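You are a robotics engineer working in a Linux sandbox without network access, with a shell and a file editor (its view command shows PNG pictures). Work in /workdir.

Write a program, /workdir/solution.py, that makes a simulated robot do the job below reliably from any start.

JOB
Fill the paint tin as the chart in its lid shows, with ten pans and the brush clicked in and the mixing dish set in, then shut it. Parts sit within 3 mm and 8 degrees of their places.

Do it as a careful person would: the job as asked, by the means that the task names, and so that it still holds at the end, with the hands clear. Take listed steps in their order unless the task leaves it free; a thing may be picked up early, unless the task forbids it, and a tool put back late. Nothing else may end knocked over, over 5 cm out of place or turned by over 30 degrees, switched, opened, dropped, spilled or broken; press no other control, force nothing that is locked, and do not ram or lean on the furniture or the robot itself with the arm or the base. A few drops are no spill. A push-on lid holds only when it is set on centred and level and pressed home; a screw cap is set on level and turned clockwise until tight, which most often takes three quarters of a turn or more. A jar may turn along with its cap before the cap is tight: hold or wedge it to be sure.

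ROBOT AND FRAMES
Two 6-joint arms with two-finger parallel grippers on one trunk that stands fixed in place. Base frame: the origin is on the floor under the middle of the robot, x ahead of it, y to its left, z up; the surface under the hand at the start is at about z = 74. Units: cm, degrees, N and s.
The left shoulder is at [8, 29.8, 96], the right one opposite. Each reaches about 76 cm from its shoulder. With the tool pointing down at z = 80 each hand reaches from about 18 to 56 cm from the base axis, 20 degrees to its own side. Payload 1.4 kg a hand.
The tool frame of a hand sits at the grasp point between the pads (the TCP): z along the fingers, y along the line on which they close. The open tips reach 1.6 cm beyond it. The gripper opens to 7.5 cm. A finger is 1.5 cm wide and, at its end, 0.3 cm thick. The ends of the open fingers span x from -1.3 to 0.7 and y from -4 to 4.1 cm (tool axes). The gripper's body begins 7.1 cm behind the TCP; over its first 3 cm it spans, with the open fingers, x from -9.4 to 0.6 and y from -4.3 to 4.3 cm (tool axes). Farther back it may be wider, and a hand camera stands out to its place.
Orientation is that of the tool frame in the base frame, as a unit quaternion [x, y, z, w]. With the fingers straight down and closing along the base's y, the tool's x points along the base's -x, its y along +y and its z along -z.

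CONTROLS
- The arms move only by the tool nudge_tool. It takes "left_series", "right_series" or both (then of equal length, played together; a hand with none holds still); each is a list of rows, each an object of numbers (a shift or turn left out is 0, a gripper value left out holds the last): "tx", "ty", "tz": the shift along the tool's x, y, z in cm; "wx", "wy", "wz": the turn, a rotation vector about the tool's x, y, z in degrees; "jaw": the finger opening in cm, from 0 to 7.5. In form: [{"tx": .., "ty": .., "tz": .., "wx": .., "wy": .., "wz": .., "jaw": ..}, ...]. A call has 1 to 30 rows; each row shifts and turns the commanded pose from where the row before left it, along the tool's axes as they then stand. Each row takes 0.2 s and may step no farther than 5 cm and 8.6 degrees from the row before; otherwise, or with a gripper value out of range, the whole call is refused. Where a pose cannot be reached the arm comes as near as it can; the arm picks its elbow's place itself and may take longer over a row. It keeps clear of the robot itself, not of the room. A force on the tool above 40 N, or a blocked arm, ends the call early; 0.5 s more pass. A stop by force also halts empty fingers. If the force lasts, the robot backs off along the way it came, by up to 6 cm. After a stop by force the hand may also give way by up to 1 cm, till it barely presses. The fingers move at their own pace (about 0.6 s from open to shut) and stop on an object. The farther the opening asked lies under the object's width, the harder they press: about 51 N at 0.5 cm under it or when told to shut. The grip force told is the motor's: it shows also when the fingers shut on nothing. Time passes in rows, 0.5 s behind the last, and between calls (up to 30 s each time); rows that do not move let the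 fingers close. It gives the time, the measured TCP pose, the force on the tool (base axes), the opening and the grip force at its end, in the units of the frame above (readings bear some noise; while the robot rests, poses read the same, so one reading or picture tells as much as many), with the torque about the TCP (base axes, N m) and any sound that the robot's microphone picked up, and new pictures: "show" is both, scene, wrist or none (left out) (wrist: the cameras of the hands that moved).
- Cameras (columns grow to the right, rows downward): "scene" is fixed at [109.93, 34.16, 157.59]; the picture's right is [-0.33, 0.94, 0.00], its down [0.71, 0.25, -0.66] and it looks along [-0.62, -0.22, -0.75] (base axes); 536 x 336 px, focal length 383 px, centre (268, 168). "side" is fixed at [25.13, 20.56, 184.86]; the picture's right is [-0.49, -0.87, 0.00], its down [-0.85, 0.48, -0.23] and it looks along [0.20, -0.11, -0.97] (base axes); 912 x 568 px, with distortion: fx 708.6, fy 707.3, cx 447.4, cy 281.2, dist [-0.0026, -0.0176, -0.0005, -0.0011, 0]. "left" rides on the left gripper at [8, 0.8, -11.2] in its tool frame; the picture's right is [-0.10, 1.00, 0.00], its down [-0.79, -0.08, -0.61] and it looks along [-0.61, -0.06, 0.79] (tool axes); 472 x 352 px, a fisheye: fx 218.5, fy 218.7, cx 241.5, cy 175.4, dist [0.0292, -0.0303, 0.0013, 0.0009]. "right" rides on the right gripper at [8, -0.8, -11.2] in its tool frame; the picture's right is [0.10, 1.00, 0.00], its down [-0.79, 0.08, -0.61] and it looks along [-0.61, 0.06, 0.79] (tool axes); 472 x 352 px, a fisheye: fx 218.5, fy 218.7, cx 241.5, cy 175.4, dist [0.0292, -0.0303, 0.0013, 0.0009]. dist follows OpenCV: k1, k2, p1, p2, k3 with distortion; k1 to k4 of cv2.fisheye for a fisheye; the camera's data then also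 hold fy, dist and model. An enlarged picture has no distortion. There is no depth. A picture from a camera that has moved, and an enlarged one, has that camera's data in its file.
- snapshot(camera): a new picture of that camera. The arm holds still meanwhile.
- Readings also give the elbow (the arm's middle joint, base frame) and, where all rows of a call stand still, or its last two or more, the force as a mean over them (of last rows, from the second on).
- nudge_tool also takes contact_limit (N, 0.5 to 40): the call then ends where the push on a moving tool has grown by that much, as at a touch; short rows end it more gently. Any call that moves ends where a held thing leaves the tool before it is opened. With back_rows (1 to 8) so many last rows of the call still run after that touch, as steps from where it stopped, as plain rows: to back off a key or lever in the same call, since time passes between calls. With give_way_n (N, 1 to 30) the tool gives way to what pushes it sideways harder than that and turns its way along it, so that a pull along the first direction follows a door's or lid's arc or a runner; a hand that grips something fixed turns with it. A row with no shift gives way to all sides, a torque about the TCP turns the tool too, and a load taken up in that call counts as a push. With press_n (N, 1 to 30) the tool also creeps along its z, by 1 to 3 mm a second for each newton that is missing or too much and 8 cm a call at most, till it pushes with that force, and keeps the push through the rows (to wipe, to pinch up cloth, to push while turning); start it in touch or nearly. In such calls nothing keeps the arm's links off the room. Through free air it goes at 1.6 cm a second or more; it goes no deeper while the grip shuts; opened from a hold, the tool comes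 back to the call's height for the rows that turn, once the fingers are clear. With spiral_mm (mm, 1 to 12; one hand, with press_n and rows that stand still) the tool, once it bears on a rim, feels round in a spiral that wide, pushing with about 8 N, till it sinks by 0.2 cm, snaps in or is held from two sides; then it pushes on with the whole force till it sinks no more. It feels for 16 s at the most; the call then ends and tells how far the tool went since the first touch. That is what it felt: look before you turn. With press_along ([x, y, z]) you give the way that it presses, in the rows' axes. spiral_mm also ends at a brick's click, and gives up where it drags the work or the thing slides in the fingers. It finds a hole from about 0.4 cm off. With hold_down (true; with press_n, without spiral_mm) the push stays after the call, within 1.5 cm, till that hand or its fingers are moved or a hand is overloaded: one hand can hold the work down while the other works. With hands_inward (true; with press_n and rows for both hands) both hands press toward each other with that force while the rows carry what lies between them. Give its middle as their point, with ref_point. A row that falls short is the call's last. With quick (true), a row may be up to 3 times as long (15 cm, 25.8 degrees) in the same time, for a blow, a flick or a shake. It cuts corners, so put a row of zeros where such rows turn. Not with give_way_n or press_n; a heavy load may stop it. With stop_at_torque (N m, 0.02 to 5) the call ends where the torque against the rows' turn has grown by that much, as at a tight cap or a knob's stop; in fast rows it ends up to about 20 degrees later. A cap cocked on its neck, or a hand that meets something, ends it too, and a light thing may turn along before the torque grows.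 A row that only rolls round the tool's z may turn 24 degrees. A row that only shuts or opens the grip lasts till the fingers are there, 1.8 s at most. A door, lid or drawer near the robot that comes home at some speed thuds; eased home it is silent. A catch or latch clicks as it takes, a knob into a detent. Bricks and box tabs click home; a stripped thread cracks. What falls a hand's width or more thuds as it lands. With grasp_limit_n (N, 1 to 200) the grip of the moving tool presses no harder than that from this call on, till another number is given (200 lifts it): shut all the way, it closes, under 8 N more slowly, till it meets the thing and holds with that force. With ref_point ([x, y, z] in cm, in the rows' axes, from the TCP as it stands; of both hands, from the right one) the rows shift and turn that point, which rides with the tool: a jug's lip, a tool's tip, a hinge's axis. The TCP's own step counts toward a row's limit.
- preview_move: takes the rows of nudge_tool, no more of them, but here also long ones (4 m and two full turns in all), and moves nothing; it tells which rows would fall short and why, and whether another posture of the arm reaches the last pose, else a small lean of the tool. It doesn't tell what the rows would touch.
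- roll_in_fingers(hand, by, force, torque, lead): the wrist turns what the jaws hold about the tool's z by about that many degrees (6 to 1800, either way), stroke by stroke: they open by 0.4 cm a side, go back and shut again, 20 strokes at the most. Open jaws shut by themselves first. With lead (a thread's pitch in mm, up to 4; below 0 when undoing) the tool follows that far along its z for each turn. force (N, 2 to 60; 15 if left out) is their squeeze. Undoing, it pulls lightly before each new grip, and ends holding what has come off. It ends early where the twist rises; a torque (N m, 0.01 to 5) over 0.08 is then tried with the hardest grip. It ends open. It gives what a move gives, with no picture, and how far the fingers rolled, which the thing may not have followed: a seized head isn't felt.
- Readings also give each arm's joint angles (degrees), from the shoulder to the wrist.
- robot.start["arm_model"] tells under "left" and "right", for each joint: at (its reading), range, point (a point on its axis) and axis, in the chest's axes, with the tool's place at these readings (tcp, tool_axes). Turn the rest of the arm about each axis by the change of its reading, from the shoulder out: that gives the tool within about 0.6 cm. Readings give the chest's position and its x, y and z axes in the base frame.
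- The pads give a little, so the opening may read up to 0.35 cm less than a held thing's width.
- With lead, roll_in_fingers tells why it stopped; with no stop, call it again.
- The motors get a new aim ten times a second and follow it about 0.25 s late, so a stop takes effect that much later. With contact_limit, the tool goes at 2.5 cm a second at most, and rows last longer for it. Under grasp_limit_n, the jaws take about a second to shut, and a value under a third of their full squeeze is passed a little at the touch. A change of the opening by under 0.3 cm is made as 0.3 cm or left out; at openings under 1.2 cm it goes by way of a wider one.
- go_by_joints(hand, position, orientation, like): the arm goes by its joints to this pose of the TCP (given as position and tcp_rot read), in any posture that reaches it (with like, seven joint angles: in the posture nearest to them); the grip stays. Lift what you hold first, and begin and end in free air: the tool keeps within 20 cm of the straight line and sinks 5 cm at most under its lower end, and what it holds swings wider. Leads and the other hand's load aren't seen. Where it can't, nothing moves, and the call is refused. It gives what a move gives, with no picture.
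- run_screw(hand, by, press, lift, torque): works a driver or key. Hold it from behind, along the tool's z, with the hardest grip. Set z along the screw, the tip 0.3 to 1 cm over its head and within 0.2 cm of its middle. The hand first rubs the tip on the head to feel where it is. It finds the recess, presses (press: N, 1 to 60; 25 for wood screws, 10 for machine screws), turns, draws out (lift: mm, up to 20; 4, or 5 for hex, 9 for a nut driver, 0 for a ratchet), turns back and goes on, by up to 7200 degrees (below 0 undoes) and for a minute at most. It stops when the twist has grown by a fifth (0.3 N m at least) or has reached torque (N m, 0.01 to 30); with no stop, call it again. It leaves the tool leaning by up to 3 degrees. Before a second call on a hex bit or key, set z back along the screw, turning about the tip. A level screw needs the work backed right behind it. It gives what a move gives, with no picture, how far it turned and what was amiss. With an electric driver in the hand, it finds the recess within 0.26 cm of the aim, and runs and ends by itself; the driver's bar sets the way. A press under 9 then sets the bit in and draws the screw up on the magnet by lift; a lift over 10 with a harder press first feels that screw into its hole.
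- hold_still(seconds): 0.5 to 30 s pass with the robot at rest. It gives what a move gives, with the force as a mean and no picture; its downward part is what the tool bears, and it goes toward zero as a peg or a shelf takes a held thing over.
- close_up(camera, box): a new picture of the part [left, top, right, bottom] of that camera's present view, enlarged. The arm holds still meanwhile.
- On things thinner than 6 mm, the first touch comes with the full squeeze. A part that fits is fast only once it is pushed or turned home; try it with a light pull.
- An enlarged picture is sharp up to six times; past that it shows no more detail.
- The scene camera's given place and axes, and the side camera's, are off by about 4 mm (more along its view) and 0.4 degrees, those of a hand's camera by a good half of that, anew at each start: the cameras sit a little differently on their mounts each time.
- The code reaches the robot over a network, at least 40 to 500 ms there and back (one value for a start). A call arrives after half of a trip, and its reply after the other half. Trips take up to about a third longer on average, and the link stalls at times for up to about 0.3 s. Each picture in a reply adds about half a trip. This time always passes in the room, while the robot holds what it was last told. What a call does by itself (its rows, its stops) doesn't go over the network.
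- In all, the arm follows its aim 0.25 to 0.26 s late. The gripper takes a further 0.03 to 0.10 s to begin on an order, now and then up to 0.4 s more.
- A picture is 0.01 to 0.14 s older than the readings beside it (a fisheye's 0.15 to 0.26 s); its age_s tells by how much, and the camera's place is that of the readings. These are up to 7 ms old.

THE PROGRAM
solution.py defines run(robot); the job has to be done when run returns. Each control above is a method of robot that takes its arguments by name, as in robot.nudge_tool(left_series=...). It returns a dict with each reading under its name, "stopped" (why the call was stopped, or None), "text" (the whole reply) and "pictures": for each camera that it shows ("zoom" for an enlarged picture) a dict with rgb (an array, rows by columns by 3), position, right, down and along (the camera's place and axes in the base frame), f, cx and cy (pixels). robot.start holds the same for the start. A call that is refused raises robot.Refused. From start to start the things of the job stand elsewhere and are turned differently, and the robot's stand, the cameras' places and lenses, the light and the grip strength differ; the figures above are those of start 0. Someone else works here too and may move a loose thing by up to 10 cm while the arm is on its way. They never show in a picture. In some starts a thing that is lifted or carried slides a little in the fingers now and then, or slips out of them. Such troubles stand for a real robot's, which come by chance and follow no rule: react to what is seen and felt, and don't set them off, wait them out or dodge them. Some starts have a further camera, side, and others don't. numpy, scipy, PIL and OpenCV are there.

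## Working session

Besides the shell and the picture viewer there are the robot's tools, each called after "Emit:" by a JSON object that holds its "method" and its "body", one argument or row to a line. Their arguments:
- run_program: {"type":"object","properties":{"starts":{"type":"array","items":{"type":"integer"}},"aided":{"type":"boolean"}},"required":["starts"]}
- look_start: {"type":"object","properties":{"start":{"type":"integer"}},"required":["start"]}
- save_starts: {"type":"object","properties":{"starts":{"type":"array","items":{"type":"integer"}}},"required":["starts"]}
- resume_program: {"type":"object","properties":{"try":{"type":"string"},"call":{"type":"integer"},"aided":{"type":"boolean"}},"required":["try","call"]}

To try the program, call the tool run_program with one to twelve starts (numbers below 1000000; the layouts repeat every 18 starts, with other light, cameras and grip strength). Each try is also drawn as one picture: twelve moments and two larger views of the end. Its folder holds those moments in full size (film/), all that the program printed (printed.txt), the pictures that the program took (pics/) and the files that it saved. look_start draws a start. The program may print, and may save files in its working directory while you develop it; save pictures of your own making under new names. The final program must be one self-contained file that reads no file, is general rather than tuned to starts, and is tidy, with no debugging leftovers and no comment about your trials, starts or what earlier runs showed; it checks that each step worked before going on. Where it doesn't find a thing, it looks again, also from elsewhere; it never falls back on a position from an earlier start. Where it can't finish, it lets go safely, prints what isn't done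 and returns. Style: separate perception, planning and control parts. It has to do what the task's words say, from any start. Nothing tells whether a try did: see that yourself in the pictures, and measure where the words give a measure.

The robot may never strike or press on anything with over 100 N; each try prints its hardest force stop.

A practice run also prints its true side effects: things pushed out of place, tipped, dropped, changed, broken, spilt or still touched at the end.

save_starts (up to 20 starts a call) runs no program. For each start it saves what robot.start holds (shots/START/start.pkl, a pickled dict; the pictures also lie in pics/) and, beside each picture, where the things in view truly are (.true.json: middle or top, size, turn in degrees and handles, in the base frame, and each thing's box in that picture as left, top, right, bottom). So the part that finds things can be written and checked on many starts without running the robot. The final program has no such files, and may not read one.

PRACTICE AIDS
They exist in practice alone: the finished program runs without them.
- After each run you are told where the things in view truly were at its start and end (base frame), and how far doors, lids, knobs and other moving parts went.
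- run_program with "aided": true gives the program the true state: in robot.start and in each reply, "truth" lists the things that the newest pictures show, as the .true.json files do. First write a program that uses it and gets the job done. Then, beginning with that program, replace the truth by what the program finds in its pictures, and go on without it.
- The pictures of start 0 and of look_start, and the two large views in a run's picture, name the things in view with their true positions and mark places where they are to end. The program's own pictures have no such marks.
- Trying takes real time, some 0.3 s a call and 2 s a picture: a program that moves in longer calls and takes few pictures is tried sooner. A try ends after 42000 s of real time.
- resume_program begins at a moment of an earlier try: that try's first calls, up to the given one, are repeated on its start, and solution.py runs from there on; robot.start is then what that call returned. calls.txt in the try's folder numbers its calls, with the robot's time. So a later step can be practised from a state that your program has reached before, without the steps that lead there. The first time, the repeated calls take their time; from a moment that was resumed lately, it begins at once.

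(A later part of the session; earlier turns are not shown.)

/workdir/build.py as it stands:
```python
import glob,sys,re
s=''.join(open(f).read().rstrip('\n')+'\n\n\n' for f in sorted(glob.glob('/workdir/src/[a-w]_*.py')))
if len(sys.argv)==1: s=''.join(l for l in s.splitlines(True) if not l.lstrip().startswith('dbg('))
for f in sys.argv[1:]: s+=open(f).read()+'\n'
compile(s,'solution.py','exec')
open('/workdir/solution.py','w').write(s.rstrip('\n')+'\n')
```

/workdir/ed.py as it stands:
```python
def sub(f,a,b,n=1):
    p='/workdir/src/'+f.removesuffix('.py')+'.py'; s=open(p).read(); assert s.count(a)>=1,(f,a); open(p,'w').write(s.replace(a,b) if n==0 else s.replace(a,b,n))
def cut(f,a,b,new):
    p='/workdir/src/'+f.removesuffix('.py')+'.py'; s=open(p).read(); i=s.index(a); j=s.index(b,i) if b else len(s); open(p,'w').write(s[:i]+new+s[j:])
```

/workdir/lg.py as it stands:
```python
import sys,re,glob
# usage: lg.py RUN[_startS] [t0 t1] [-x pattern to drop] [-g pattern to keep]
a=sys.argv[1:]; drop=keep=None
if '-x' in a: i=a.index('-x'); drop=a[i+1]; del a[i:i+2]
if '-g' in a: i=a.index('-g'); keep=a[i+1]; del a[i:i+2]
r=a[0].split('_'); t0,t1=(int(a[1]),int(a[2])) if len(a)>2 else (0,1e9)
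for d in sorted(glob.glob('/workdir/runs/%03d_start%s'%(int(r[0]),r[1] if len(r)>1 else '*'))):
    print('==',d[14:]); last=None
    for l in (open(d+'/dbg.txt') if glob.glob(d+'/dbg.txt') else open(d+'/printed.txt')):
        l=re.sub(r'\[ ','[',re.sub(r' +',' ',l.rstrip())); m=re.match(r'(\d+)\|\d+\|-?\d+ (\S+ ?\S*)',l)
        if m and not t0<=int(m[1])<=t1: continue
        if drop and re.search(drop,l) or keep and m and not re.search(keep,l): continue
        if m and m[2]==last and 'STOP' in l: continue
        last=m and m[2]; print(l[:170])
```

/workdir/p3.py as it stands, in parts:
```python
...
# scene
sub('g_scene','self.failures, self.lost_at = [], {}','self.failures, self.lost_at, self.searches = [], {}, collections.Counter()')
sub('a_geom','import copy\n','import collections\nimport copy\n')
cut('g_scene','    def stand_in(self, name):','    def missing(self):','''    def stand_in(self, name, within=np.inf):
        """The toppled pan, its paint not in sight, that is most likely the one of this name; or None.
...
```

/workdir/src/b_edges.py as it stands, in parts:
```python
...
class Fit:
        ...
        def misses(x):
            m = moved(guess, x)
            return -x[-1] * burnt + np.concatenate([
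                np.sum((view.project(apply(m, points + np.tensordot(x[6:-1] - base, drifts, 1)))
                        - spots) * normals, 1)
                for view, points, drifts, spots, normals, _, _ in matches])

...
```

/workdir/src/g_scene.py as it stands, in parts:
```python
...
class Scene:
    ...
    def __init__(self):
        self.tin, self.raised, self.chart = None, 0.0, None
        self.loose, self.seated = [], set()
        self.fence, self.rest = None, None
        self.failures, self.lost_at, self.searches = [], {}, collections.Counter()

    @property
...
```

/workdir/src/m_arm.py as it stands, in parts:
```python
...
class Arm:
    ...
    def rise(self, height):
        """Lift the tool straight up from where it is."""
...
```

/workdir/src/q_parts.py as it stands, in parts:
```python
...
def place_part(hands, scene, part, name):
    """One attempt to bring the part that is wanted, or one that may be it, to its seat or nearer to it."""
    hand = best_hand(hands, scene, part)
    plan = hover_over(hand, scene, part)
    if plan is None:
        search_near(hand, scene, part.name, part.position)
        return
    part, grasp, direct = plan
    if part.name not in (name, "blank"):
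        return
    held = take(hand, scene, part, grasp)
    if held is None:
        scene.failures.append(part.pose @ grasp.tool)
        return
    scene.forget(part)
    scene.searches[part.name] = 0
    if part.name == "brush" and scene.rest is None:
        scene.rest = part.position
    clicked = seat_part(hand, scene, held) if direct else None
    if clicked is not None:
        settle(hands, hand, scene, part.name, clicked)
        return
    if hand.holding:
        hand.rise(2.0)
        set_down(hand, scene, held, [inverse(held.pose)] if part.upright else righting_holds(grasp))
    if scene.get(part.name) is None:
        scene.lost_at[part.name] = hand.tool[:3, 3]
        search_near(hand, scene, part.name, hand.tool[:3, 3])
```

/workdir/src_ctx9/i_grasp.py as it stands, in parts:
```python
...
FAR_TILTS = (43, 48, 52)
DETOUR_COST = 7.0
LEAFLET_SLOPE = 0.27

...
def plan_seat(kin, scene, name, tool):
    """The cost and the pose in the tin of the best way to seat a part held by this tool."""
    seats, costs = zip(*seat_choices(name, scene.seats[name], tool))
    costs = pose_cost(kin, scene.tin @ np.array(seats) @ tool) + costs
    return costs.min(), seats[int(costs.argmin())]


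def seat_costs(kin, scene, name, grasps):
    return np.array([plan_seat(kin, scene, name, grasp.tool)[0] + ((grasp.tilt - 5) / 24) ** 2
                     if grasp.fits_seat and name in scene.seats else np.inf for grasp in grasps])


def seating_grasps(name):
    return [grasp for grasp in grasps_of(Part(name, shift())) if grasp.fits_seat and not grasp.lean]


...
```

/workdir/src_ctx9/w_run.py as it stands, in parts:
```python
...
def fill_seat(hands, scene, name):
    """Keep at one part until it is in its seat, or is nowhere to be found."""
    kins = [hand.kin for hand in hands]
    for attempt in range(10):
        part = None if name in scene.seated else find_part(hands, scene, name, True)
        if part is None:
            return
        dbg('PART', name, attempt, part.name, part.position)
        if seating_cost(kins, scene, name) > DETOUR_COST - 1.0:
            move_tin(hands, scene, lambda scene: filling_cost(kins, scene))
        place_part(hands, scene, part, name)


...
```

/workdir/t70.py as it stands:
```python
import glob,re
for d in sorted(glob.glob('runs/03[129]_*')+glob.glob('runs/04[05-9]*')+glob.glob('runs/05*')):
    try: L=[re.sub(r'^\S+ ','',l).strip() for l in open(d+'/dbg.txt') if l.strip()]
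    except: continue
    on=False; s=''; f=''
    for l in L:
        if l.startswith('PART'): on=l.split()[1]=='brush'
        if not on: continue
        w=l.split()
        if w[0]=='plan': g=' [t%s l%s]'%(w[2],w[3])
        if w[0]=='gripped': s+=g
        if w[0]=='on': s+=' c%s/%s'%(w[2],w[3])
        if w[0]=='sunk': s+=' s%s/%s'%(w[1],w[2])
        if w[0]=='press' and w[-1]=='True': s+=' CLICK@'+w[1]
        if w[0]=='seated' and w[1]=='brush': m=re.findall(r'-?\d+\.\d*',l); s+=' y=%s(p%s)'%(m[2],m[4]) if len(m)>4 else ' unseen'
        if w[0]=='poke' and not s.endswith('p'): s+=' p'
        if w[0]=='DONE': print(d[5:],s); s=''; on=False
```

```bash
cd /workdir && python3 - <<'E'
from ed import *
sub('g_scene','''        self.failures, self.lost_at, self.searches = [], {}, collections.Counter()
''','''        self.failures, self.lost_at = [], {}
        self.searches, self.misses = collections.Counter(), collections.Counter()
''')
cut('i_grasp','def seat_costs(','def seating_grasps','''def seat_costs(kin, scene, name, grasps):
    """The cost of seating a part with each grasp; dearer for an arm that has missed this seat before."""
    costs = np.array([plan_seat(kin, scene, name, grasp.tool)[0] + ((grasp.tilt - 5) / 24) ** 2
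                      if grasp.fits_seat and name in scene.seats else np.inf for grasp in grasps])
    return costs + np.maximum(DRAG_COST - costs, 0.0) * (1.0 - 0.4 ** scene.misses[kin, name])


''')
sub('i_grasp','DETOUR_COST = 7.0\n','DRAG_COST, DETOUR_COST = 6.0, 7.0\n')
sub('w_run','> DETOUR_COST - 1.0:','> DRAG_COST:')
sub('q_parts','''    if hand.holding:
        hand.rise(2.0)
''','''    scene.misses[hand.kin, part.name] += direct
    if hand.holding:
        hand.rise(2.0)
''')
E
python3 build.py src/x2.py
```

```text
(no output)
```

Emit:
{"method": "run_program", "body": {
  "starts": [12,13],
  "aided": true
}}

```text
start 12: the program ran to its end; ended at 1036 s after 673 calls; force stops 0; side effects: none; picture: runs/049_start12/film.png
truly, at the start (base frame, cm): paint tin middle [44.2, 9.9, 75.4], turned 94.0 degrees; mixing dish middle [54.0, 27.9, 75.3], turned -92.0 degrees; yellow paint pan middle [38.4, 37.8, 74.9], turned 147.0 degrees; orange paint pan middle [58.0, -8.5, 75.3], turned 102.0 degrees; red paint pan middle [55.5, 45.5, 75.3], turned -122.0 degrees; pink paint pan middle [52.0, -7.9, 75.3], turned 104.0 degrees; purple paint pan middle [49.3, 50.1, 75.3], turned -152.0 degrees; blue paint pan middle [42.2, -4.8, 75.3], turned 29.0 degrees; teal paint pan middle [62.4, -24.3, 75.3], turned 129.0 degrees; green paint pan middle [44.2, 30.5, 75.3], turned 67.0 degrees; brown paint pan middle [66.9, -7.1, 75.3], turned 31.0 degrees; black paint pan middle [46.9, 25.7, 75.3], turned 26.0 degrees; pocket brush middle [62.9, 44.7, 75.8], turned -89.0 degrees; paint tin lid middle [32.4, 9.1, 75.4], turned to 180.0 degrees (shut 0.0, open 180.0); grey paint pan middle [55.0, 32.7, 75.3], turned -79.0 degrees; white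 paint pan middle [48.0, -20.4, 75.3], turned -91.0 degrees
truly, at the end (base frame, cm): paint tin middle [44.1, 9.9, 75.4], turned 94.0 degrees; mixing dish middle [43.6, 15.7, 75.7], turned -86.0 degrees; yellow paint pan middle [41.9, 2.9, 75.7], turned 94.0 degrees; orange paint pan middle [41.8, 5.1, 75.7], turned -86.0 degrees; red paint pan middle [41.6, 7.3, 75.7], turned 94.0 degrees; pink paint pan middle [41.4, 9.5, 75.7], turned 94.0 degrees; purple paint pan middle [41.3, 11.7, 75.7], turned 95.0 degrees; blue paint pan middle [47.3, 3.3, 75.7], turned 94.0 degrees; teal paint pan middle [47.1, 5.5, 75.7], turned -86.0 degrees; green paint pan middle [47.0, 7.7, 75.7], turned -86.0 degrees; brown paint pan middle [46.8, 9.9, 75.7], turned -85.0 degrees; black paint pan middle [46.6, 12.1, 75.7], turned -86.0 degrees; pocket brush middle [44.3, 7.4, 75.8], turned 93.0 degrees; grey paint pan middle [55.0, 32.7, 75.3], turned -79.0 degrees; white paint pan middle [48.0, -20.4, 75.3], turned -91.0 degrees; brush rest middle [63.0, 45.6, 75.4], turned -89.0 degrees
truly, parts that move: paint tin lid turns from 0 (shut) to 180 (open) degrees: 180 at the start, -0 to 180 on the way, -0 at the end
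The tin is filled and shut.

start 13: the program ran to its end; ended at 1733 s after 1240 calls; force stops 0; side effects: none; picture: runs/049_start13/film.png
truly, at the start (base frame, cm): paint tin middle [47.7, 9.2, 75.4], turned 93.0 degrees; mixing dish middle [66.7, 27.6, 75.3], turned 25.0 degrees; yellow paint pan middle [40.3, 34.4, 75.1], turned -100.0 degrees; orange paint pan middle [61.5, -9.8, 75.3], turned 103.0 degrees; red paint pan middle [54.2, 46.9, 75.3], turned 59.0 degrees; pink paint pan middle [42.4, -25.3, 75.3], turned -165.0 degrees; purple paint pan middle [49.7, 33.7, 75.3], turned -18.0 degrees; blue paint pan middle [41.2, -13.8, 75.3], turned -56.0 degrees; teal paint pan middle [65.9, 2.4, 75.3], turned -179.0 degrees; green paint pan middle [57.3, 39.2, 75.3], turned -39.0 degrees; brown paint pan middle [64.1, -17.1, 75.3], turned -167.0 degrees; black paint pan middle [49.0, 43.6, 75.3], turned 3.0 degrees; pocket brush middle [64.0, 40.9, 75.8], turned -91.0 degrees; white paint pan middle [47.7, -23.9, 75.3], turned -92.0 degrees
truly, at the end (base frame, cm): paint tin middle [49.9, 14.6, 75.4], turned 134.0 degrees; mixing dish middle [45.9, 18.8, 75.7], turned 134.0 degrees; yellow paint pan middle [52.7, 7.8, 75.7], turned 133.0 degrees; orange paint pan middle [51.1, 9.4, 75.7], turned -46.0 degrees; red paint pan middle [49.6, 11.0, 75.7], turned -46.0 degrees; pink paint pan middle [48.1, 12.6, 75.7], turned 134.0 degrees; purple paint pan middle [46.6, 14.1, 75.7], turned -46.0 degrees; blue paint pan middle [56.6, 11.5, 75.7], turned -46.0 degrees; teal paint pan middle [55.0, 13.1, 75.7], turned 134.0 degrees; green paint pan middle [53.5, 14.7, 75.7], turned -46.0 degrees; brown paint pan middle [52.0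, 16.3, 75.7], turned 135.0 degrees; black paint pan middle [50.5, 17.9, 75.7], turned -46.0 degrees; pocket brush middle [51.6, 12.8, 75.9], turned 134.0 degrees; white paint pan middle [47.7, -23.9, 75.3], turned -92.0 degrees; grey paint pan middle [55.8, 29.1, 75.3], turned -80.0 degrees; paint tin lid middle [49.9, 14.6, 76.8], turned to -0.0 degrees (shut 0.0, open 180.0)
truly, parts that move: paint tin lid turns from 0 (shut) to 180 (open) degrees: 180 at the start, -0 to 180 on the way, -0 at the end
The tin is filled and shut.
```

```bash
cd /workdir && python3 sm.py 49 && python3 t70.py | tail -3
```

```text
049_start12 | [66 MISSING (orange pink) ([0.99 0.11 0.  ] 69.32)] yel@121 .s ora@229 .D.s red@298 .s pin@352 .s pur@416 .s blu@470 .s tea@529 .s gre@587 .s bro@699 .D.s bla@757 .s dis@806 .s bru@897 .ss open@909 [drag@913] lid=91.90 standing@989R down@1011 down@1031p | The tin is filled and shut.
049_start13 | ora@193 .D.sp red@241 .s yel@296 ..s pin@441 .D.sss pur@497 .s tea@590 .D.s gre@640 .s blu@750 .D.s bro@965 .D.ssss?! bro@1097 ..s bla@1161 .s dis@1254 .D.s bru@1343 ..s open@1352 [drag@1355] lid=0.00 open@1419 [drag@1422] lid=0.00 open@1488R [drag@1491] lid=0.00 open@1547R [drag@1550] open@1592 [1611 FORCE] lid=0.00 open@1626FR [drag@1629 None] [1650 FORCE] lid=0.00 open@1664FR lid=87.70 standing@1692 down@1710 down@1728p | The tin is filled and shut.
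048_start7  [t11 l-16] c0.05/0.18 s0.03/0.12 c0.07/0.22 s0.01/0.12 c0.03/0.09 s0.05/0.12 c0.03/-0.00 s0.12/0.12 CLICK@11 y=-0.09(p-1.64)
049_start12  [t25 l-12] c0.10/0.12 s0.16/0.05 c0.10/0.04 s0.10/0.05 y=-0.06(p-1.58)
049_start13  [t4 l-20] c0.00/0.02 s0.02/0.05 CLICK@16 y=-0.07(p0.01)
```

```bash
cd /workdir && ls && wc -l src/*.py
```

```text
brush.pkl
build.py
calib.py
col.pkl
crop.py
dev.py
e.py
e1.py
e_lid.py
ed.py
expo.pkl
lg.py
mont.py
p1.py
p2.py
p3.py
p4.py
p5.py
pics
runs
shots
sm.py
solution.py
src
src_ctx9
start0
sv.py
t1.py
t10.py
t11.py
t12.py
t13.py
t14.py
t15.py
t16.py
t17.py
t18.py
t19.py
t2.py
t20.py
t21.py
t22.py
t23.py
t24.py
t25.py
t26.py
t27.py
t28.py
t29.py
t3.py
t30.py
t31.py
t32.py
t33.py
t34.py
t35.py
t36.py
t37.py
t38.py
t39.py
t4.py
t40.py
t41.py
t42.py
t43.py
t44.py
t45.py
t46.py
t47.py
t48.py
t49.py
t5.py
t50.py
t51.py
t52.py
t53.py
t54.py
t55.py
t56.py
t57.py
t58.py
t59.py
t6.py
t60.py
t61.py
t62.py
t63.py
t64.py
t65.py
t66.py
t67.py
t68.py
t69.py
t7.py
t70.py
t71.py
t8.py
t9.py
truth.py
v
   215 src/a_geom.py
   149 src/b_edges.py
   252 src/c_shapes.py
   104 src/d_find.py
   324 src/e_parts.py
    94 src/f_refit.py
   102 src/g_scene.py
   114 src/h_kin.py
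   219 src/i_grasp.py
   109 src/j_lid.py
   195 src/m_arm.py
    99 src/n_hand.py
   133 src/p_survey.py
   370 src/q_parts.py
   135 src/r_lid.py
   125 src/w_run.py
    41 src/x0.py
     8 src/x1.py
    43 src/x2.py
  2831 total
```

```bash
cd /workdir && cat src/r_lid.py src/j_lid.py
```

```text
# =============================================================================
# Control: shutting the lid
# =============================================================================

PINCH_OPENING, PIVOT_FORCE = 1.8, 6
CATCH = np.array([0.0, -4.8, LID_TOP])


def open_lid(scene):
    return scene.tin @ lid_frame(scene.raised)


def pinch_wall(hand, scene, pinch):
    """Take the lid or the base by its wall. False if that fails, or if the tin has moved meanwhile."""
    def tray():
        return open_lid(scene) if pinch[1, 3] > TIN_HALF[1] else scene.tin

    planned = tray() @ pinch
    hand.go(shift(z=HOVER) @ planned, scene.fence, jaw=PINCH_OPENING)
    if not see_tin(hand, scene) or length((tray() @ pinch - planned)[:2, 3]) > 4.5:
        return False
    for height in (1.3,) + (0.03,) * 9:
        if not hand.land(shift(z=height) @ tray() @ pinch, 1.8) or not see_tin(hand, scene):
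            break
        error = (inverse(tray()) @ hand.tool - pinch)[:3, 3]
        dbg('pinch', error)
        if error[2] < 0.1 and length(error[:2]) < 0.45:
            hand.grip(0.0)
            dbg('pinched', hand.jaw)
            if hand.jaw < 0.6:
                return True
            hand.grip(PINCH_OPENING)
    hand.rise(HOVER)
    return False


def move_tin(hands, scene, judge):
    """Draw the tin by its wall to where judge(scene) gives a lower cost."""
    if not look_round_tin(hands, scene):
        return
    plan = plan_drag([hand.kin for hand in hands], scene, judge)
    dbg('drag', plan and (plan[0], plan[1][:3, 3], step_between(scene.tin, plan[2])))
    if plan is None:
        return
    hand, pinch, goal = hands[plan[0]], plan[1], plan[2]
    if pinch_wall(hand, scene, pinch):
        grip = inverse(scene.tin) @ hand.tool
        start = shift(z=0.4) @ scene.tin
        swing = turn([0, 0, wrap(heading(goal[:3, 0]) - heading(start[:3, 0]))])
        end = pose(swing @ start[:3, :3], [*goal[:2, 3], start[2, 3]])
        hand.follow([m @ grip for m in [start] + line_between(start, end, 0.6, 3.0)])
        hand.sink(0.6)
        scene.tin = hand.tool @ inverse(grip)
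        hand.let_go(1.4)
        see_tin(hand, scene)


def stand_lid_up(hand, scene, swing):
    """Swing the lid up by its wall and let go of it."""
    if not pinch_wall(hand, scene, swing.pinches[0]):
        return
    see_tin(hand, scene)
    offset = pose(position=(inverse(open_lid(scene)) @ hand.tool - swing.pinches[0])[:3, 3])
    path = [scene.tin @ lid_frame(max(angle, scene.raised)) @ offset @ pinch
            for angle, pinch in zip(swing.angles, swing.pinches)]
    held = hand.follow(path[1:swing.firm])
    dbg('firm', step_between(path[swing.firm - 1], hand.tool), hand.jaw, hand.force, LIDNOW(hand))
    if held and swing.pivot:
        hand.grip(0.0, grasp_limit_n=PIVOT_FORCE)
        hand.follow(path[swing.firm:])
        dbg('swung', step_between(path[-1], hand.tool), hand.jaw, hand.force, LIDNOW(hand))
    hand.grip(PINCH_OPENING, grasp_limit_n=FULL_GRIP)
    away = 2.2 * (scene.tin @ lid_frame(swing.angles[-1] - 15))[:3, 2]
    hand.follow(line_between(hand.tool, pose(position=away) @ hand.tool, 0.7))
    hand.rise(scene.tin[2, 3] + 19.0 - hand.tool[2, 3])
    dbg('left lid', LIDNOW(hand))


def push_lid_over(hands, scene):
    """Tip the standing lid onto the base with the shut fingers. Gives whether its catch clicked."""
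    index, poses = plan_poke([hand.kin for hand in hands], scene, [push_path(x) for x in (0.0, -3.0, 3.0)])
    hand, path = hands[index], scene.tin @ poses
    hand.go(path[0], scene.fence, jaw=0.0)
    hand.clicked = False
    hand.follow([m for a, b in zip(path, path[1:]) for m in line_between(a, b, 1.0)])
    dbg('pushed', hand.force, LIDNOW(hand))
    hand.rise(HOVER + 5.0)
    return hand.clicked


def see_shut_tin(hand, scene, enlarged=False):
    """Measure the shut tin from where the hand is. False if it is not in sight."""
    view = hand.zoom(apply(scene.tin, [0, 0, LID_TOP]), 17.0) if enlarged else hand.look()
    fit = find_shut_tin(view, scene.tin)
    dbg('see shut', fit and (fit.share, fit.count, step_between(scene.tin, fit.pose)))
    if fit is not None:
        scene.tin = fit.pose
    return fit is not None


def lid_state(hands, scene, looks):
    """Look whether the lid lies "open" or "down" on the base; if neither is seen, it is "standing"."""
    for hand in itertools.islice(glances(hands, scene), looks):
        if see_shut_tin(hand, scene, True):
            return "down"
        if see_tin(hand, scene):
            return "open"
    return "standing"


def shut_lid(hands, scene):
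    """Stand the lid up, tip it over and press it home. Gives whether it was heard and seen to shut."""
    kins = [hand.kin for hand in hands]
    swings, pushes, presses, latched = 0, 0, 0, False
    while swings < 10 and pushes < 5 and presses < 4:
        state = lid_state(hands, scene, 3 if pushes else 1)
        dbg('LID', state, latched)
        if state == "down" and latched:
            return True
        if state == "down":
            presses += 1
            latched = poke(hands, scene, CATCH, lambda hand: see_shut_tin(hand, scene), 0.5)
        elif state == "standing":
            pushes += 1
            latched = push_lid_over(hands, scene)
        else:
            swings += 1
            if plan_swing(kins, scene)[0] > SWING_COST or swings % 3 == 0:
                move_tin(hands, scene, lambda scene: plan_swing(kins, scene)[0])
            cost, index, swing = plan_swing(kins, scene)
            dbg('swing', cost, index, swing.pinches[0][:3, 3], swing.pivot, swing.angles[-1])
            if np.isfinite(cost):
                stand_lid_up(hands[index], scene, swing)
                scene.failures.append(scene.tin @ swing.poses[0])
    return False
# =============================================================================
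# Planning: how to swing the lid over, and how to press with the fingertips
# =============================================================================

SIDE_WALL, FAR_WALL = 8.75, 17.55
SWING_COST = 9.0


class Swing:
    """A way to stand the lid up by a wall. Over the last degrees the wall may pivot in the fingers."""

    def __init__(self, hold, tilt, pivot, end):
        self.pivot = pivot
        self.angles = np.linspace(0, end, 21)
        tilts = tilt + np.maximum(self.angles - (end - pivot), 0.0)
        self.firm = int(np.sum(tilts == tilt))
        self.pinches = hold @ np.array([grasp_tool(t, 0, 0.3, 0.0) for t in tilts])
        self.poses = np.array([lid_frame(angle) for angle in self.angles]) @ self.pinches
        self.cost = (tilt / 35) ** 2 + (pivot / 14) ** 2 + (1 + pivot / 10) * ((100 - end) / 6) ** 2


@functools.cache
def all_swings():
    swings = []
    for end in (90, 100):
        for x, y in itertools.product((-SIDE_WALL, SIDE_WALL), (11.0, 13.5)):
            swings += [Swing(shift(x, y, LID_FLOOR) @ spin(z=-90), tilt, pivot, end)
                       for tilt in (5, 15, 25, 35, 45) for pivot in range(0, 81 - tilt, 10)]
            swings += [Swing(shift(x, y, LID_FLOOR) @ spin(z=90), tilt, 0, end) for tilt in range(-35, 6, 10)]
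        swings += [Swing(shift(x, FAR_WALL, LID_FLOOR) @ spin(z=yaw), tilt, 0, end)
                   for x in (-4.5, 0.0, 4.5) for yaw in (0, 180) for tilt in range(-25, 46, 10)]
    return [swing for swing in swings if carried(swing.poses, HAND_POINTS)[..., 2].min() > 2.0]


def plan_swing(kins, scene):
    """The cost of the best way to stand the lid up, the arm's index and the swing."""
    swings = all_swings()
    tools = scene.tin @ np.array([swing.poses for swing in swings])
    costs = np.array([kin.strain(tools).max(-1) + pose_cost(kin, tools[:, 0])
                      + (np.abs(np.diff(kin.solve(tools), axis=1)).max((1, 2)) / 12) ** 4 for kin in kins])
    costs += (beyond_fence(scene.fence, tools).max(-1) / 2.0) ** 2 + [swing.cost for swing in swings]
    corners = carried(scene.tin @ lid_frame(15.0), np.array([[x, FAR_WALL, 0.0] for x in (-SIDE_WALL, 0.0, SIDE_WALL)]))
    costs += 3.0 * max(2.5 - kins[0].off_plate(corners).min(), 0.0) ** 2
    for failed in scene.failures:
        near = np.linalg.norm(tools[:, 0, :3, 3] - failed[:3, 3], axis=1) < 2.0
        costs += near * np.maximum(4.0 - 6.0 * unlikeness(failed, tools[:, 0]), 0.0)
    index, best = np.unravel_index(np.argmin(costs), costs.shape)
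    return costs[index, best], index, swings[best]


def push_path(x):
    """Where the fingertips go, in the tin's frame, to push the standing lid over from behind."""
    arc = [apply(lid_frame(angle), [x, 15.0, -0.35]) for angle in range(90, 173, 9)]
    return np.array([[x, y, z] for y, z in ((10.0, 16.5), (14.0, 15.0), (14.0, 10.4), (11.0, 10.4))] + arc)


def plan_poke(kins, scene, paths):
    """The arm's index and the tool's poses that best lead the shut fingertips along one of the paths.

    A path lists points in the tin's frame; so are the poses given.
    """
    yaws, tilts = np.array(list(itertools.product(range(0, 360, 15), range(-24, 43, 6)))).T
    holds = np.array([spin(z=yaw) @ grasp_tool(tilt, 0, 0.0, 0.0) for yaw, tilt in zip(yaws, tilts)])
    poses = np.array([[shift(*point) for point in path] for path in paths])[:, None] @ holds[:, None]
    tools = scene.tin @ poses
    costs = np.array([(kin.strain(tools) + (kin.solve(tools)[..., 5] / 70) ** 2).mean(-1) for kin in kins])
    costs += (beyond_fence(scene.fence, tools).max(-1) / 2.0) ** 2 + (tilts / 14) ** 2
    index, path, hold = np.unravel_index(np.argmin(costs), costs.shape)
    return index, poses[path, hold]


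def footprint(tin):
    """Points all over the open tin."""
    return apply(tin @ shift(y=TIN_HALF[1]), face_points(TIN_HALF[0], 2 * TIN_HALF[1], 0.0))


def crowding(scene, tin):
    """A cost for what lies in the way of the tin, if it is drawn to this pose."""
    points = np.concatenate([footprint(m) for m in line_between(scene.tin, tin, 1.5)])
    things = [(part.position, 2.2 + part.half[1]) for part in scene.loose if part.name != "blank"]
    things += [] if scene.rest is None else [(scene.rest, 6.5)]
    cost = sum(max(room - np.linalg.norm((points - place)[:, :2], axis=1).min(), 0.0) for place, room in things)
    before, after = (scene.fence[1] - footprint(m) @ scene.fence[0] for m in (scene.tin, tin))
    return 12.0 * (cost + max(after.max() - max(before.max(), 42.0), 0.0) + max(min(before.min(), 2.0) - after.min(), 0.0))


def plan_drag(kins, scene, judge):
    """How to draw the tin to where judge(scene) gives a lower cost; None if there is no such way.

    Gives the arm's index, the tool's pose on a wall in the tin's frame, and the tin's new pose.
    """
    holds = [shift(x, y, z) @ spin(z=yaw) for x in (-4.5, 4.5) for yaw in (0, 180)
             for y, z in ((-5.75, 0.55), (FAR_WALL, LID_FLOOR))]
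    holds += [shift(x, 12.0, LID_FLOOR) @ spin(z=yaw) for x in (-SIDE_WALL, SIDE_WALL) for yaw in (-90, 90)]
    pinches = np.array([hold @ grasp_tool(tilt, 0, 0.3, 0.0) for hold in holds for tilt in TILTS])
    effort = np.tile(np.square(TILTS) / 600.0, len(holds)) + 2.0 * (pinches[:, 1, 3] > 5.9)
    middle = pose(position=apply(scene.tin, [0, 5.9, 0]))
    best, plan = judge(scene), None
    for x, y, yaw in itertools.product((0, -4.5, 4.5, -9, 9), (0, -4.5, 4.5, -9, 9), (0, -28, 28, -56, 56)):
        goal = shift(x, y) @ middle @ spin(z=yaw) @ inverse(middle) @ scene.tin
        tools = np.array([scene.tin] + line_between(scene.tin, goal, 5.0, 20.0))[:, None] @ pinches
        costs = np.array([pose_cost(kin, tools, scene.fence).max(0) for kin in kins]) + effort
        cost = costs.min() + crowding(scene, goal) + (x * x + y * y) / 10.0 + yaw * yaw / 300.0
        if cost < best:
            cost += judge(scene.with_tin(goal))
            index, pinch = np.unravel_index(np.argmin(costs), costs.shape)
            if cost < best and (x or y or yaw):
                best, plan = cost, (index, pinches[pinch], goal)
    return plan
```

```bash
cd /workdir && python3 lg.py 49_13 1300 1900 -g 'swing|firm|swung|left lid|STOP|drag|pinched' | cut -c1-260 | head -100
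```

```text
== 049_start13
1355|964|327 drag (0 [4.65 -5.75 2.19] [2.3 -3.78 -0.29 0.24 -2.02 27.93])
1390|988|338 swing 30.71 0 [8.75 11.44 2.43] 50 90.00
1402|996|341 pinched 0.20
1404|998|342 firm [-0.13 0.17 0.43 -1.05 -0.56 0.47] 0.20 [-4.2 0. -2.2] (29.30 ((47.60 8.80 75.70) 93.00 2))
1409|1000|342 swung [-0.21 0.17 0.35 -0.96 -0.42 0.05] 0.27 [-6.6 1.1 -2.6] (73.20 ((47.80 8.90 75.80) 92.00 4))
1415|1003|342 left lid (0.00 ((47.70 8.90 75.40) 92.00 0))
1422|1013|348 drag (0 [4.65 -5.75 2.19] [2.39 -3.79 -0.31 0.38 -2.01 27.92])
1456|1037|359 swing 32.77 0 [8.75 11.59 2.38] 40 90.00
1468|1045|362 pinched 0.20
1471|1047|363 firm [-0.56 0.17 0.75 -1.61 -1.42 -0.26] 0.20 [-5.8 0.4 -1.7] (50.10 ((47.90 9.00 75.80) 91.00 3))
1476|1049|363 swung [-0.5 0.11 0.47 -0.98 -0.63 -0.32] 0.29 [-7.9 0.9 -2.3] (79.90 ((48.10 9.10 75.90) 90.00 5))
1483|1053|363 STOP nudge_tool None (left hand out of reach, approached as far as the arm can: row 1 (row 1: joint 4 at its end (1 is at the should) [13. 67. 0. 13. 85. 85
1483|1054|363 left lid (0.00 ((48.00 9.10 75.40) 90.00 0))
1491|1064|369 drag (0 [4.75 -5.75 2.24] [2.52 -3.8 -0.32 0.5 -2.03 27.92])
1504|1072|372 pinched 0.25
1513|1079|373 swing 7.46 0 [8.75 11.81 2.29] 30 100.00
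1526|1087|376 pinched 0.20
1530|1089|377 firm [-0.78 0.63 0.6 -2.22 -2.22 -0.92] 0.22 [-6.1 0.3 -2.2] (62.10 ((51.90 12.20 76.10) 113.00 5))
1534|1091|377 swung [-0.27 0.47 0.43 -1.4 -0.38 0.03] 0.31 [-8.5 0.7 -2.3] (80.20 ((51.90 12.30 76.20) 112.00 7))
1541|1095|377 STOP nudge_tool None (left hand out of reach, approached as far as the arm can: row 1 (row 1: joint 4 at its end (1 is at the should) [6. 65. 0. 15. 82. 76.
1542|1096|377 left lid (0.00 ((51.80 12.20 75.40) 112.00 0))
1550|1107|384 drag (0 [4.65 -5.75 2.19] [2.76 0.69 0.08 -0.28 -2.08 27.92])
1571|1121|390 pinched 0.26
1580|1128|391 swing 2.21 0 [8.75 11.81 2.29] 10 100.00
1592|1135|394 swing 6.02 0 [8.75 11.59 2.38] 20 100.00
1605|1143|397 pinched 0.20
1609|1145|398 firm [-0.98 0.8 0.66 -2.89 -2.13 -2.47] 0.21 [-6.4 -1. -0.9] (71.30 ((50.70 14.50 75.90) 137.00 3))
1611|1146|398 STOP nudge_tool stopped in row 1 (left hand): the held thing left the tool; the comman () [5. 52. 0. 82. 68. 57. 48.] (-0.30 -0.70 0.00)
1613|1147|398 swung [0.11 -0.06 -0.17 -0.15 -0. 0.03] 0.00 [-7. -1.2 0.4] (0.00 ((50.70 14.40 75.40) 137.00 0))
1620|1151|398 STOP nudge_tool None (left hand out of reach, approached as far as the arm can: row 1 (row 1: joint 4 at its end (1 is at the should) [1. 48. 0. 54. 86. 58.
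1621|1152|398 left lid (0.00 ((50.70 14.40 75.40) 137.00 0))
1629|1161|403 drag None
1629|1161|403 swing 3.32 0 [8.75 14.31 2.29] 10 100.00
1643|1169|406 pinched 0.20
1648|1171|407 firm [-1.35 0.81 0.58 -2.62 -3.22 -2.14] 0.20 [-5. 0.3 -1.8] (84.10 ((50.80 14.60 76.40) 139.00 5))
1650|1172|407 STOP nudge_tool stopped in row 1 (left hand): the held thing left the tool; the comman () [3. 52. 0. 78. 76. 55. 43.] (0.30 -0.20 -0.20)
1651|1173|407 swung [-0.16 -0.05 -0.24 0.39 -0.31 0.15] 0.09 [-6.4 -1. 1. ] (0.00 ((50.40 14.50 75.40) 137.00 0))
1658|1177|407 STOP nudge_tool None (left hand out of reach, approached as far as the arm can: row 1 (row 1: joint 4 at its end (1 is at the should) [-0. 51. 0. 52. 85. 56
1659|1178|407 left lid (0.00 ((50.40 14.50 75.40) 137.00 0))
1664|1182|409 swing 8.08 0 [-3.69 17.55 2.29] 0 90.00
1675|1190|412 pinched 0.20
1680|1192|413 firm [-0.26 0.1 0.61 -0.66 -1.06 -1.88] 0.20 [-3. -2.5 3.2] (87.90 ((49.90 14.60 75.60) 134.00 1))
1686|1195|413 left lid (87.70 ((49.90 14.60 75.40) 134.00 0))
```

```bash
cd /workdir && cat t66.py && python3 t66.py | cut -c1-220; cat t67.py
```

```text
import glob,re
for d in sorted(glob.glob('runs/03[129]_*')+glob.glob('runs/04*')):
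    try: L=[re.sub(r'^\S+ ','',l).strip() for l in open(d+'/dbg.txt') if l.strip()]
    except: continue
    s=''
    for l in L:
        if l.startswith('swing'): s=l
        elif l.startswith(('firm','swung')): s+=' | %s %s'%(l.split()[0],re.search(r'\(([-\d.]+) \(',l)[1])
        elif l.startswith('STOP') and s: s+=' STOP:'+('F' if 'force' in l else 'B' if 'blocked' in l else 'R')
        elif l.startswith('left lid'): print(d[5:],s,'->',re.search(r'\(([-\d.]+) \(',l)[1]); s=''
032_start3 swing 3.85 1 [-3.69 17.55  2.29] 0 100.00 | firm 100.70 STOP:R -> 100.50
032_start4 swing 8.34 0 [-3.69 17.55  2.29] 0 90.00 | firm 80.60 -> 79.70
032_start5 swing 6.57 1 [ 8.75 11.81  2.29] 30 90.00 | firm 52.50 STOP:R | swung 0.00 -> 0.00
032_start5 swing 6.42 1 [ 8.75 11.81  2.29] 30 90.00 | firm 54.10 STOP:R | swung 0.00 -> 0.00
032_start5 swing 2.11 0 [ 8.75 11.43  2.38] 0 100.00 | firm 98.10 -> 94.60
039_start1 swing 2.78 0 [ 8.75 11.59  2.38] 10 100.00 | firm 84.10 | swung 89.40 -> 89.40
039_start8 swing 6.56 0 [ 8.75 11.44  2.43] 50 100.00 | firm 41.70 STOP:R | swung 0.00 -> 0.00
039_start8 swing 12.01 0 [ 8.75 11.44  2.43] 50 90.00 | firm 35.90 STOP:R | swung 85.80 -> 85.80
040_start10 swing 6.69 1 [ 3.69 17.55  2.29] 0 100.00 | firm 97.60 -> 97.70
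040_start11 swing 6.40 0 [-8.75 11.81  2.29] 30 90.00 | firm 51.90 | swung 74.10 -> 0.00
040_start11 swing 6.42 0 [-8.75 14.31  2.29] 30 90.00 | firm 50.70 | swung 76.70 -> 0.00
040_start11 swing 3.84 1 [-8.75 11.26  2.43] 0 90.00 | firm 91.50 STOP:R -> 92.10
040_start6 swing 2.56 0 [-8.75 11.81  2.29] 20 100.00 | firm 77.00 | swung 98.00 -> 98.10
040_start9 swing 6.41 0 [ 8.75 11.81  2.29] 30 90.00 | firm 55.10 | swung 74.10 -> 0.00
040_start9 swing 7.29 0 [ 8.75 11.59  2.38] 40 90.00 | firm 43.40 | swung 74.20 -> 0.00
040_start9 swing 2.51 0 [ 8.75 11.81  2.29] 20 100.00 | firm 85.70 | swung 116.90 -> 177.50
045_start12 swing 38.09 0 [ 8.75 11.3   2.43] 60 90.00 | firm 29.30 | swung 87.90 STOP:R -> 87.90
045_start7 swing 1.55 0 [ 8.75 11.59  2.38] 10 100.00 | firm 84.50 | swung 94.10 STOP:R -> 94.10
049_start12 swing 38.09 0 [ 8.75 11.3   2.43] 60 90.00 | firm 32.10 | swung 91.60 STOP:R -> 91.90
049_start13 swing 30.71 0 [ 8.75 11.44  2.43] 50 90.00 | firm 29.30 | swung 73.20 -> 0.00
049_start13 swing 32.77 0 [ 8.75 11.59  2.38] 40 90.00 | firm 50.10 | swung 79.90 STOP:R -> 0.00
049_start13 swing 7.46 0 [ 8.75 11.81  2.29] 30 100.00 | firm 62.10 | swung 80.20 STOP:R -> 0.00
049_start13 swing 6.02 0 [ 8.75 11.59  2.38] 20 100.00 | firm 71.30 STOP:R | swung 0.00 STOP:R -> 0.00
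049_start13 swing 3.32 0 [ 8.75 14.31  2.29] 10 100.00 | firm 84.10 STOP:R | swung 0.00 STOP:R -> 0.00
049_start13 swing 8.08 0 [-3.69 17.55  2.29] 0 90.00 | firm 87.90 -> 87.70
from dev import *
import time
st=pickle.load(open('shots/3/start.pkl','rb'))
K=[Kinematics(st,h) for h in('left','right')]
for s in range(18):
    sc=true_scene(truth(s)); t0=time.time()
    sc.loose=[p for p in sc.loose if p.name in('white','grey')]
    c,i,w=plan_swing(K,sc); out=f'{s:2d} cost {c:.1f} arm {i} pivot {w.pivot} end {w.angles[-1]}'
    if c>SWING_COST:
        p=plan_drag(K,sc,lambda sc:plan_swing(K,sc)[0])
        if p is None: out+=' NO DRAG'
        else:
            c,i,w=plan_swing(K,sc.with_tin(p[2])); out+=f' drag {np.round(step_between(sc.tin,p[2]),1)} -> cost {c:.1f} arm {i} pivot {w.pivot} end {w.angles[-1]}'
    print(out,round(time.time()-t0))
```

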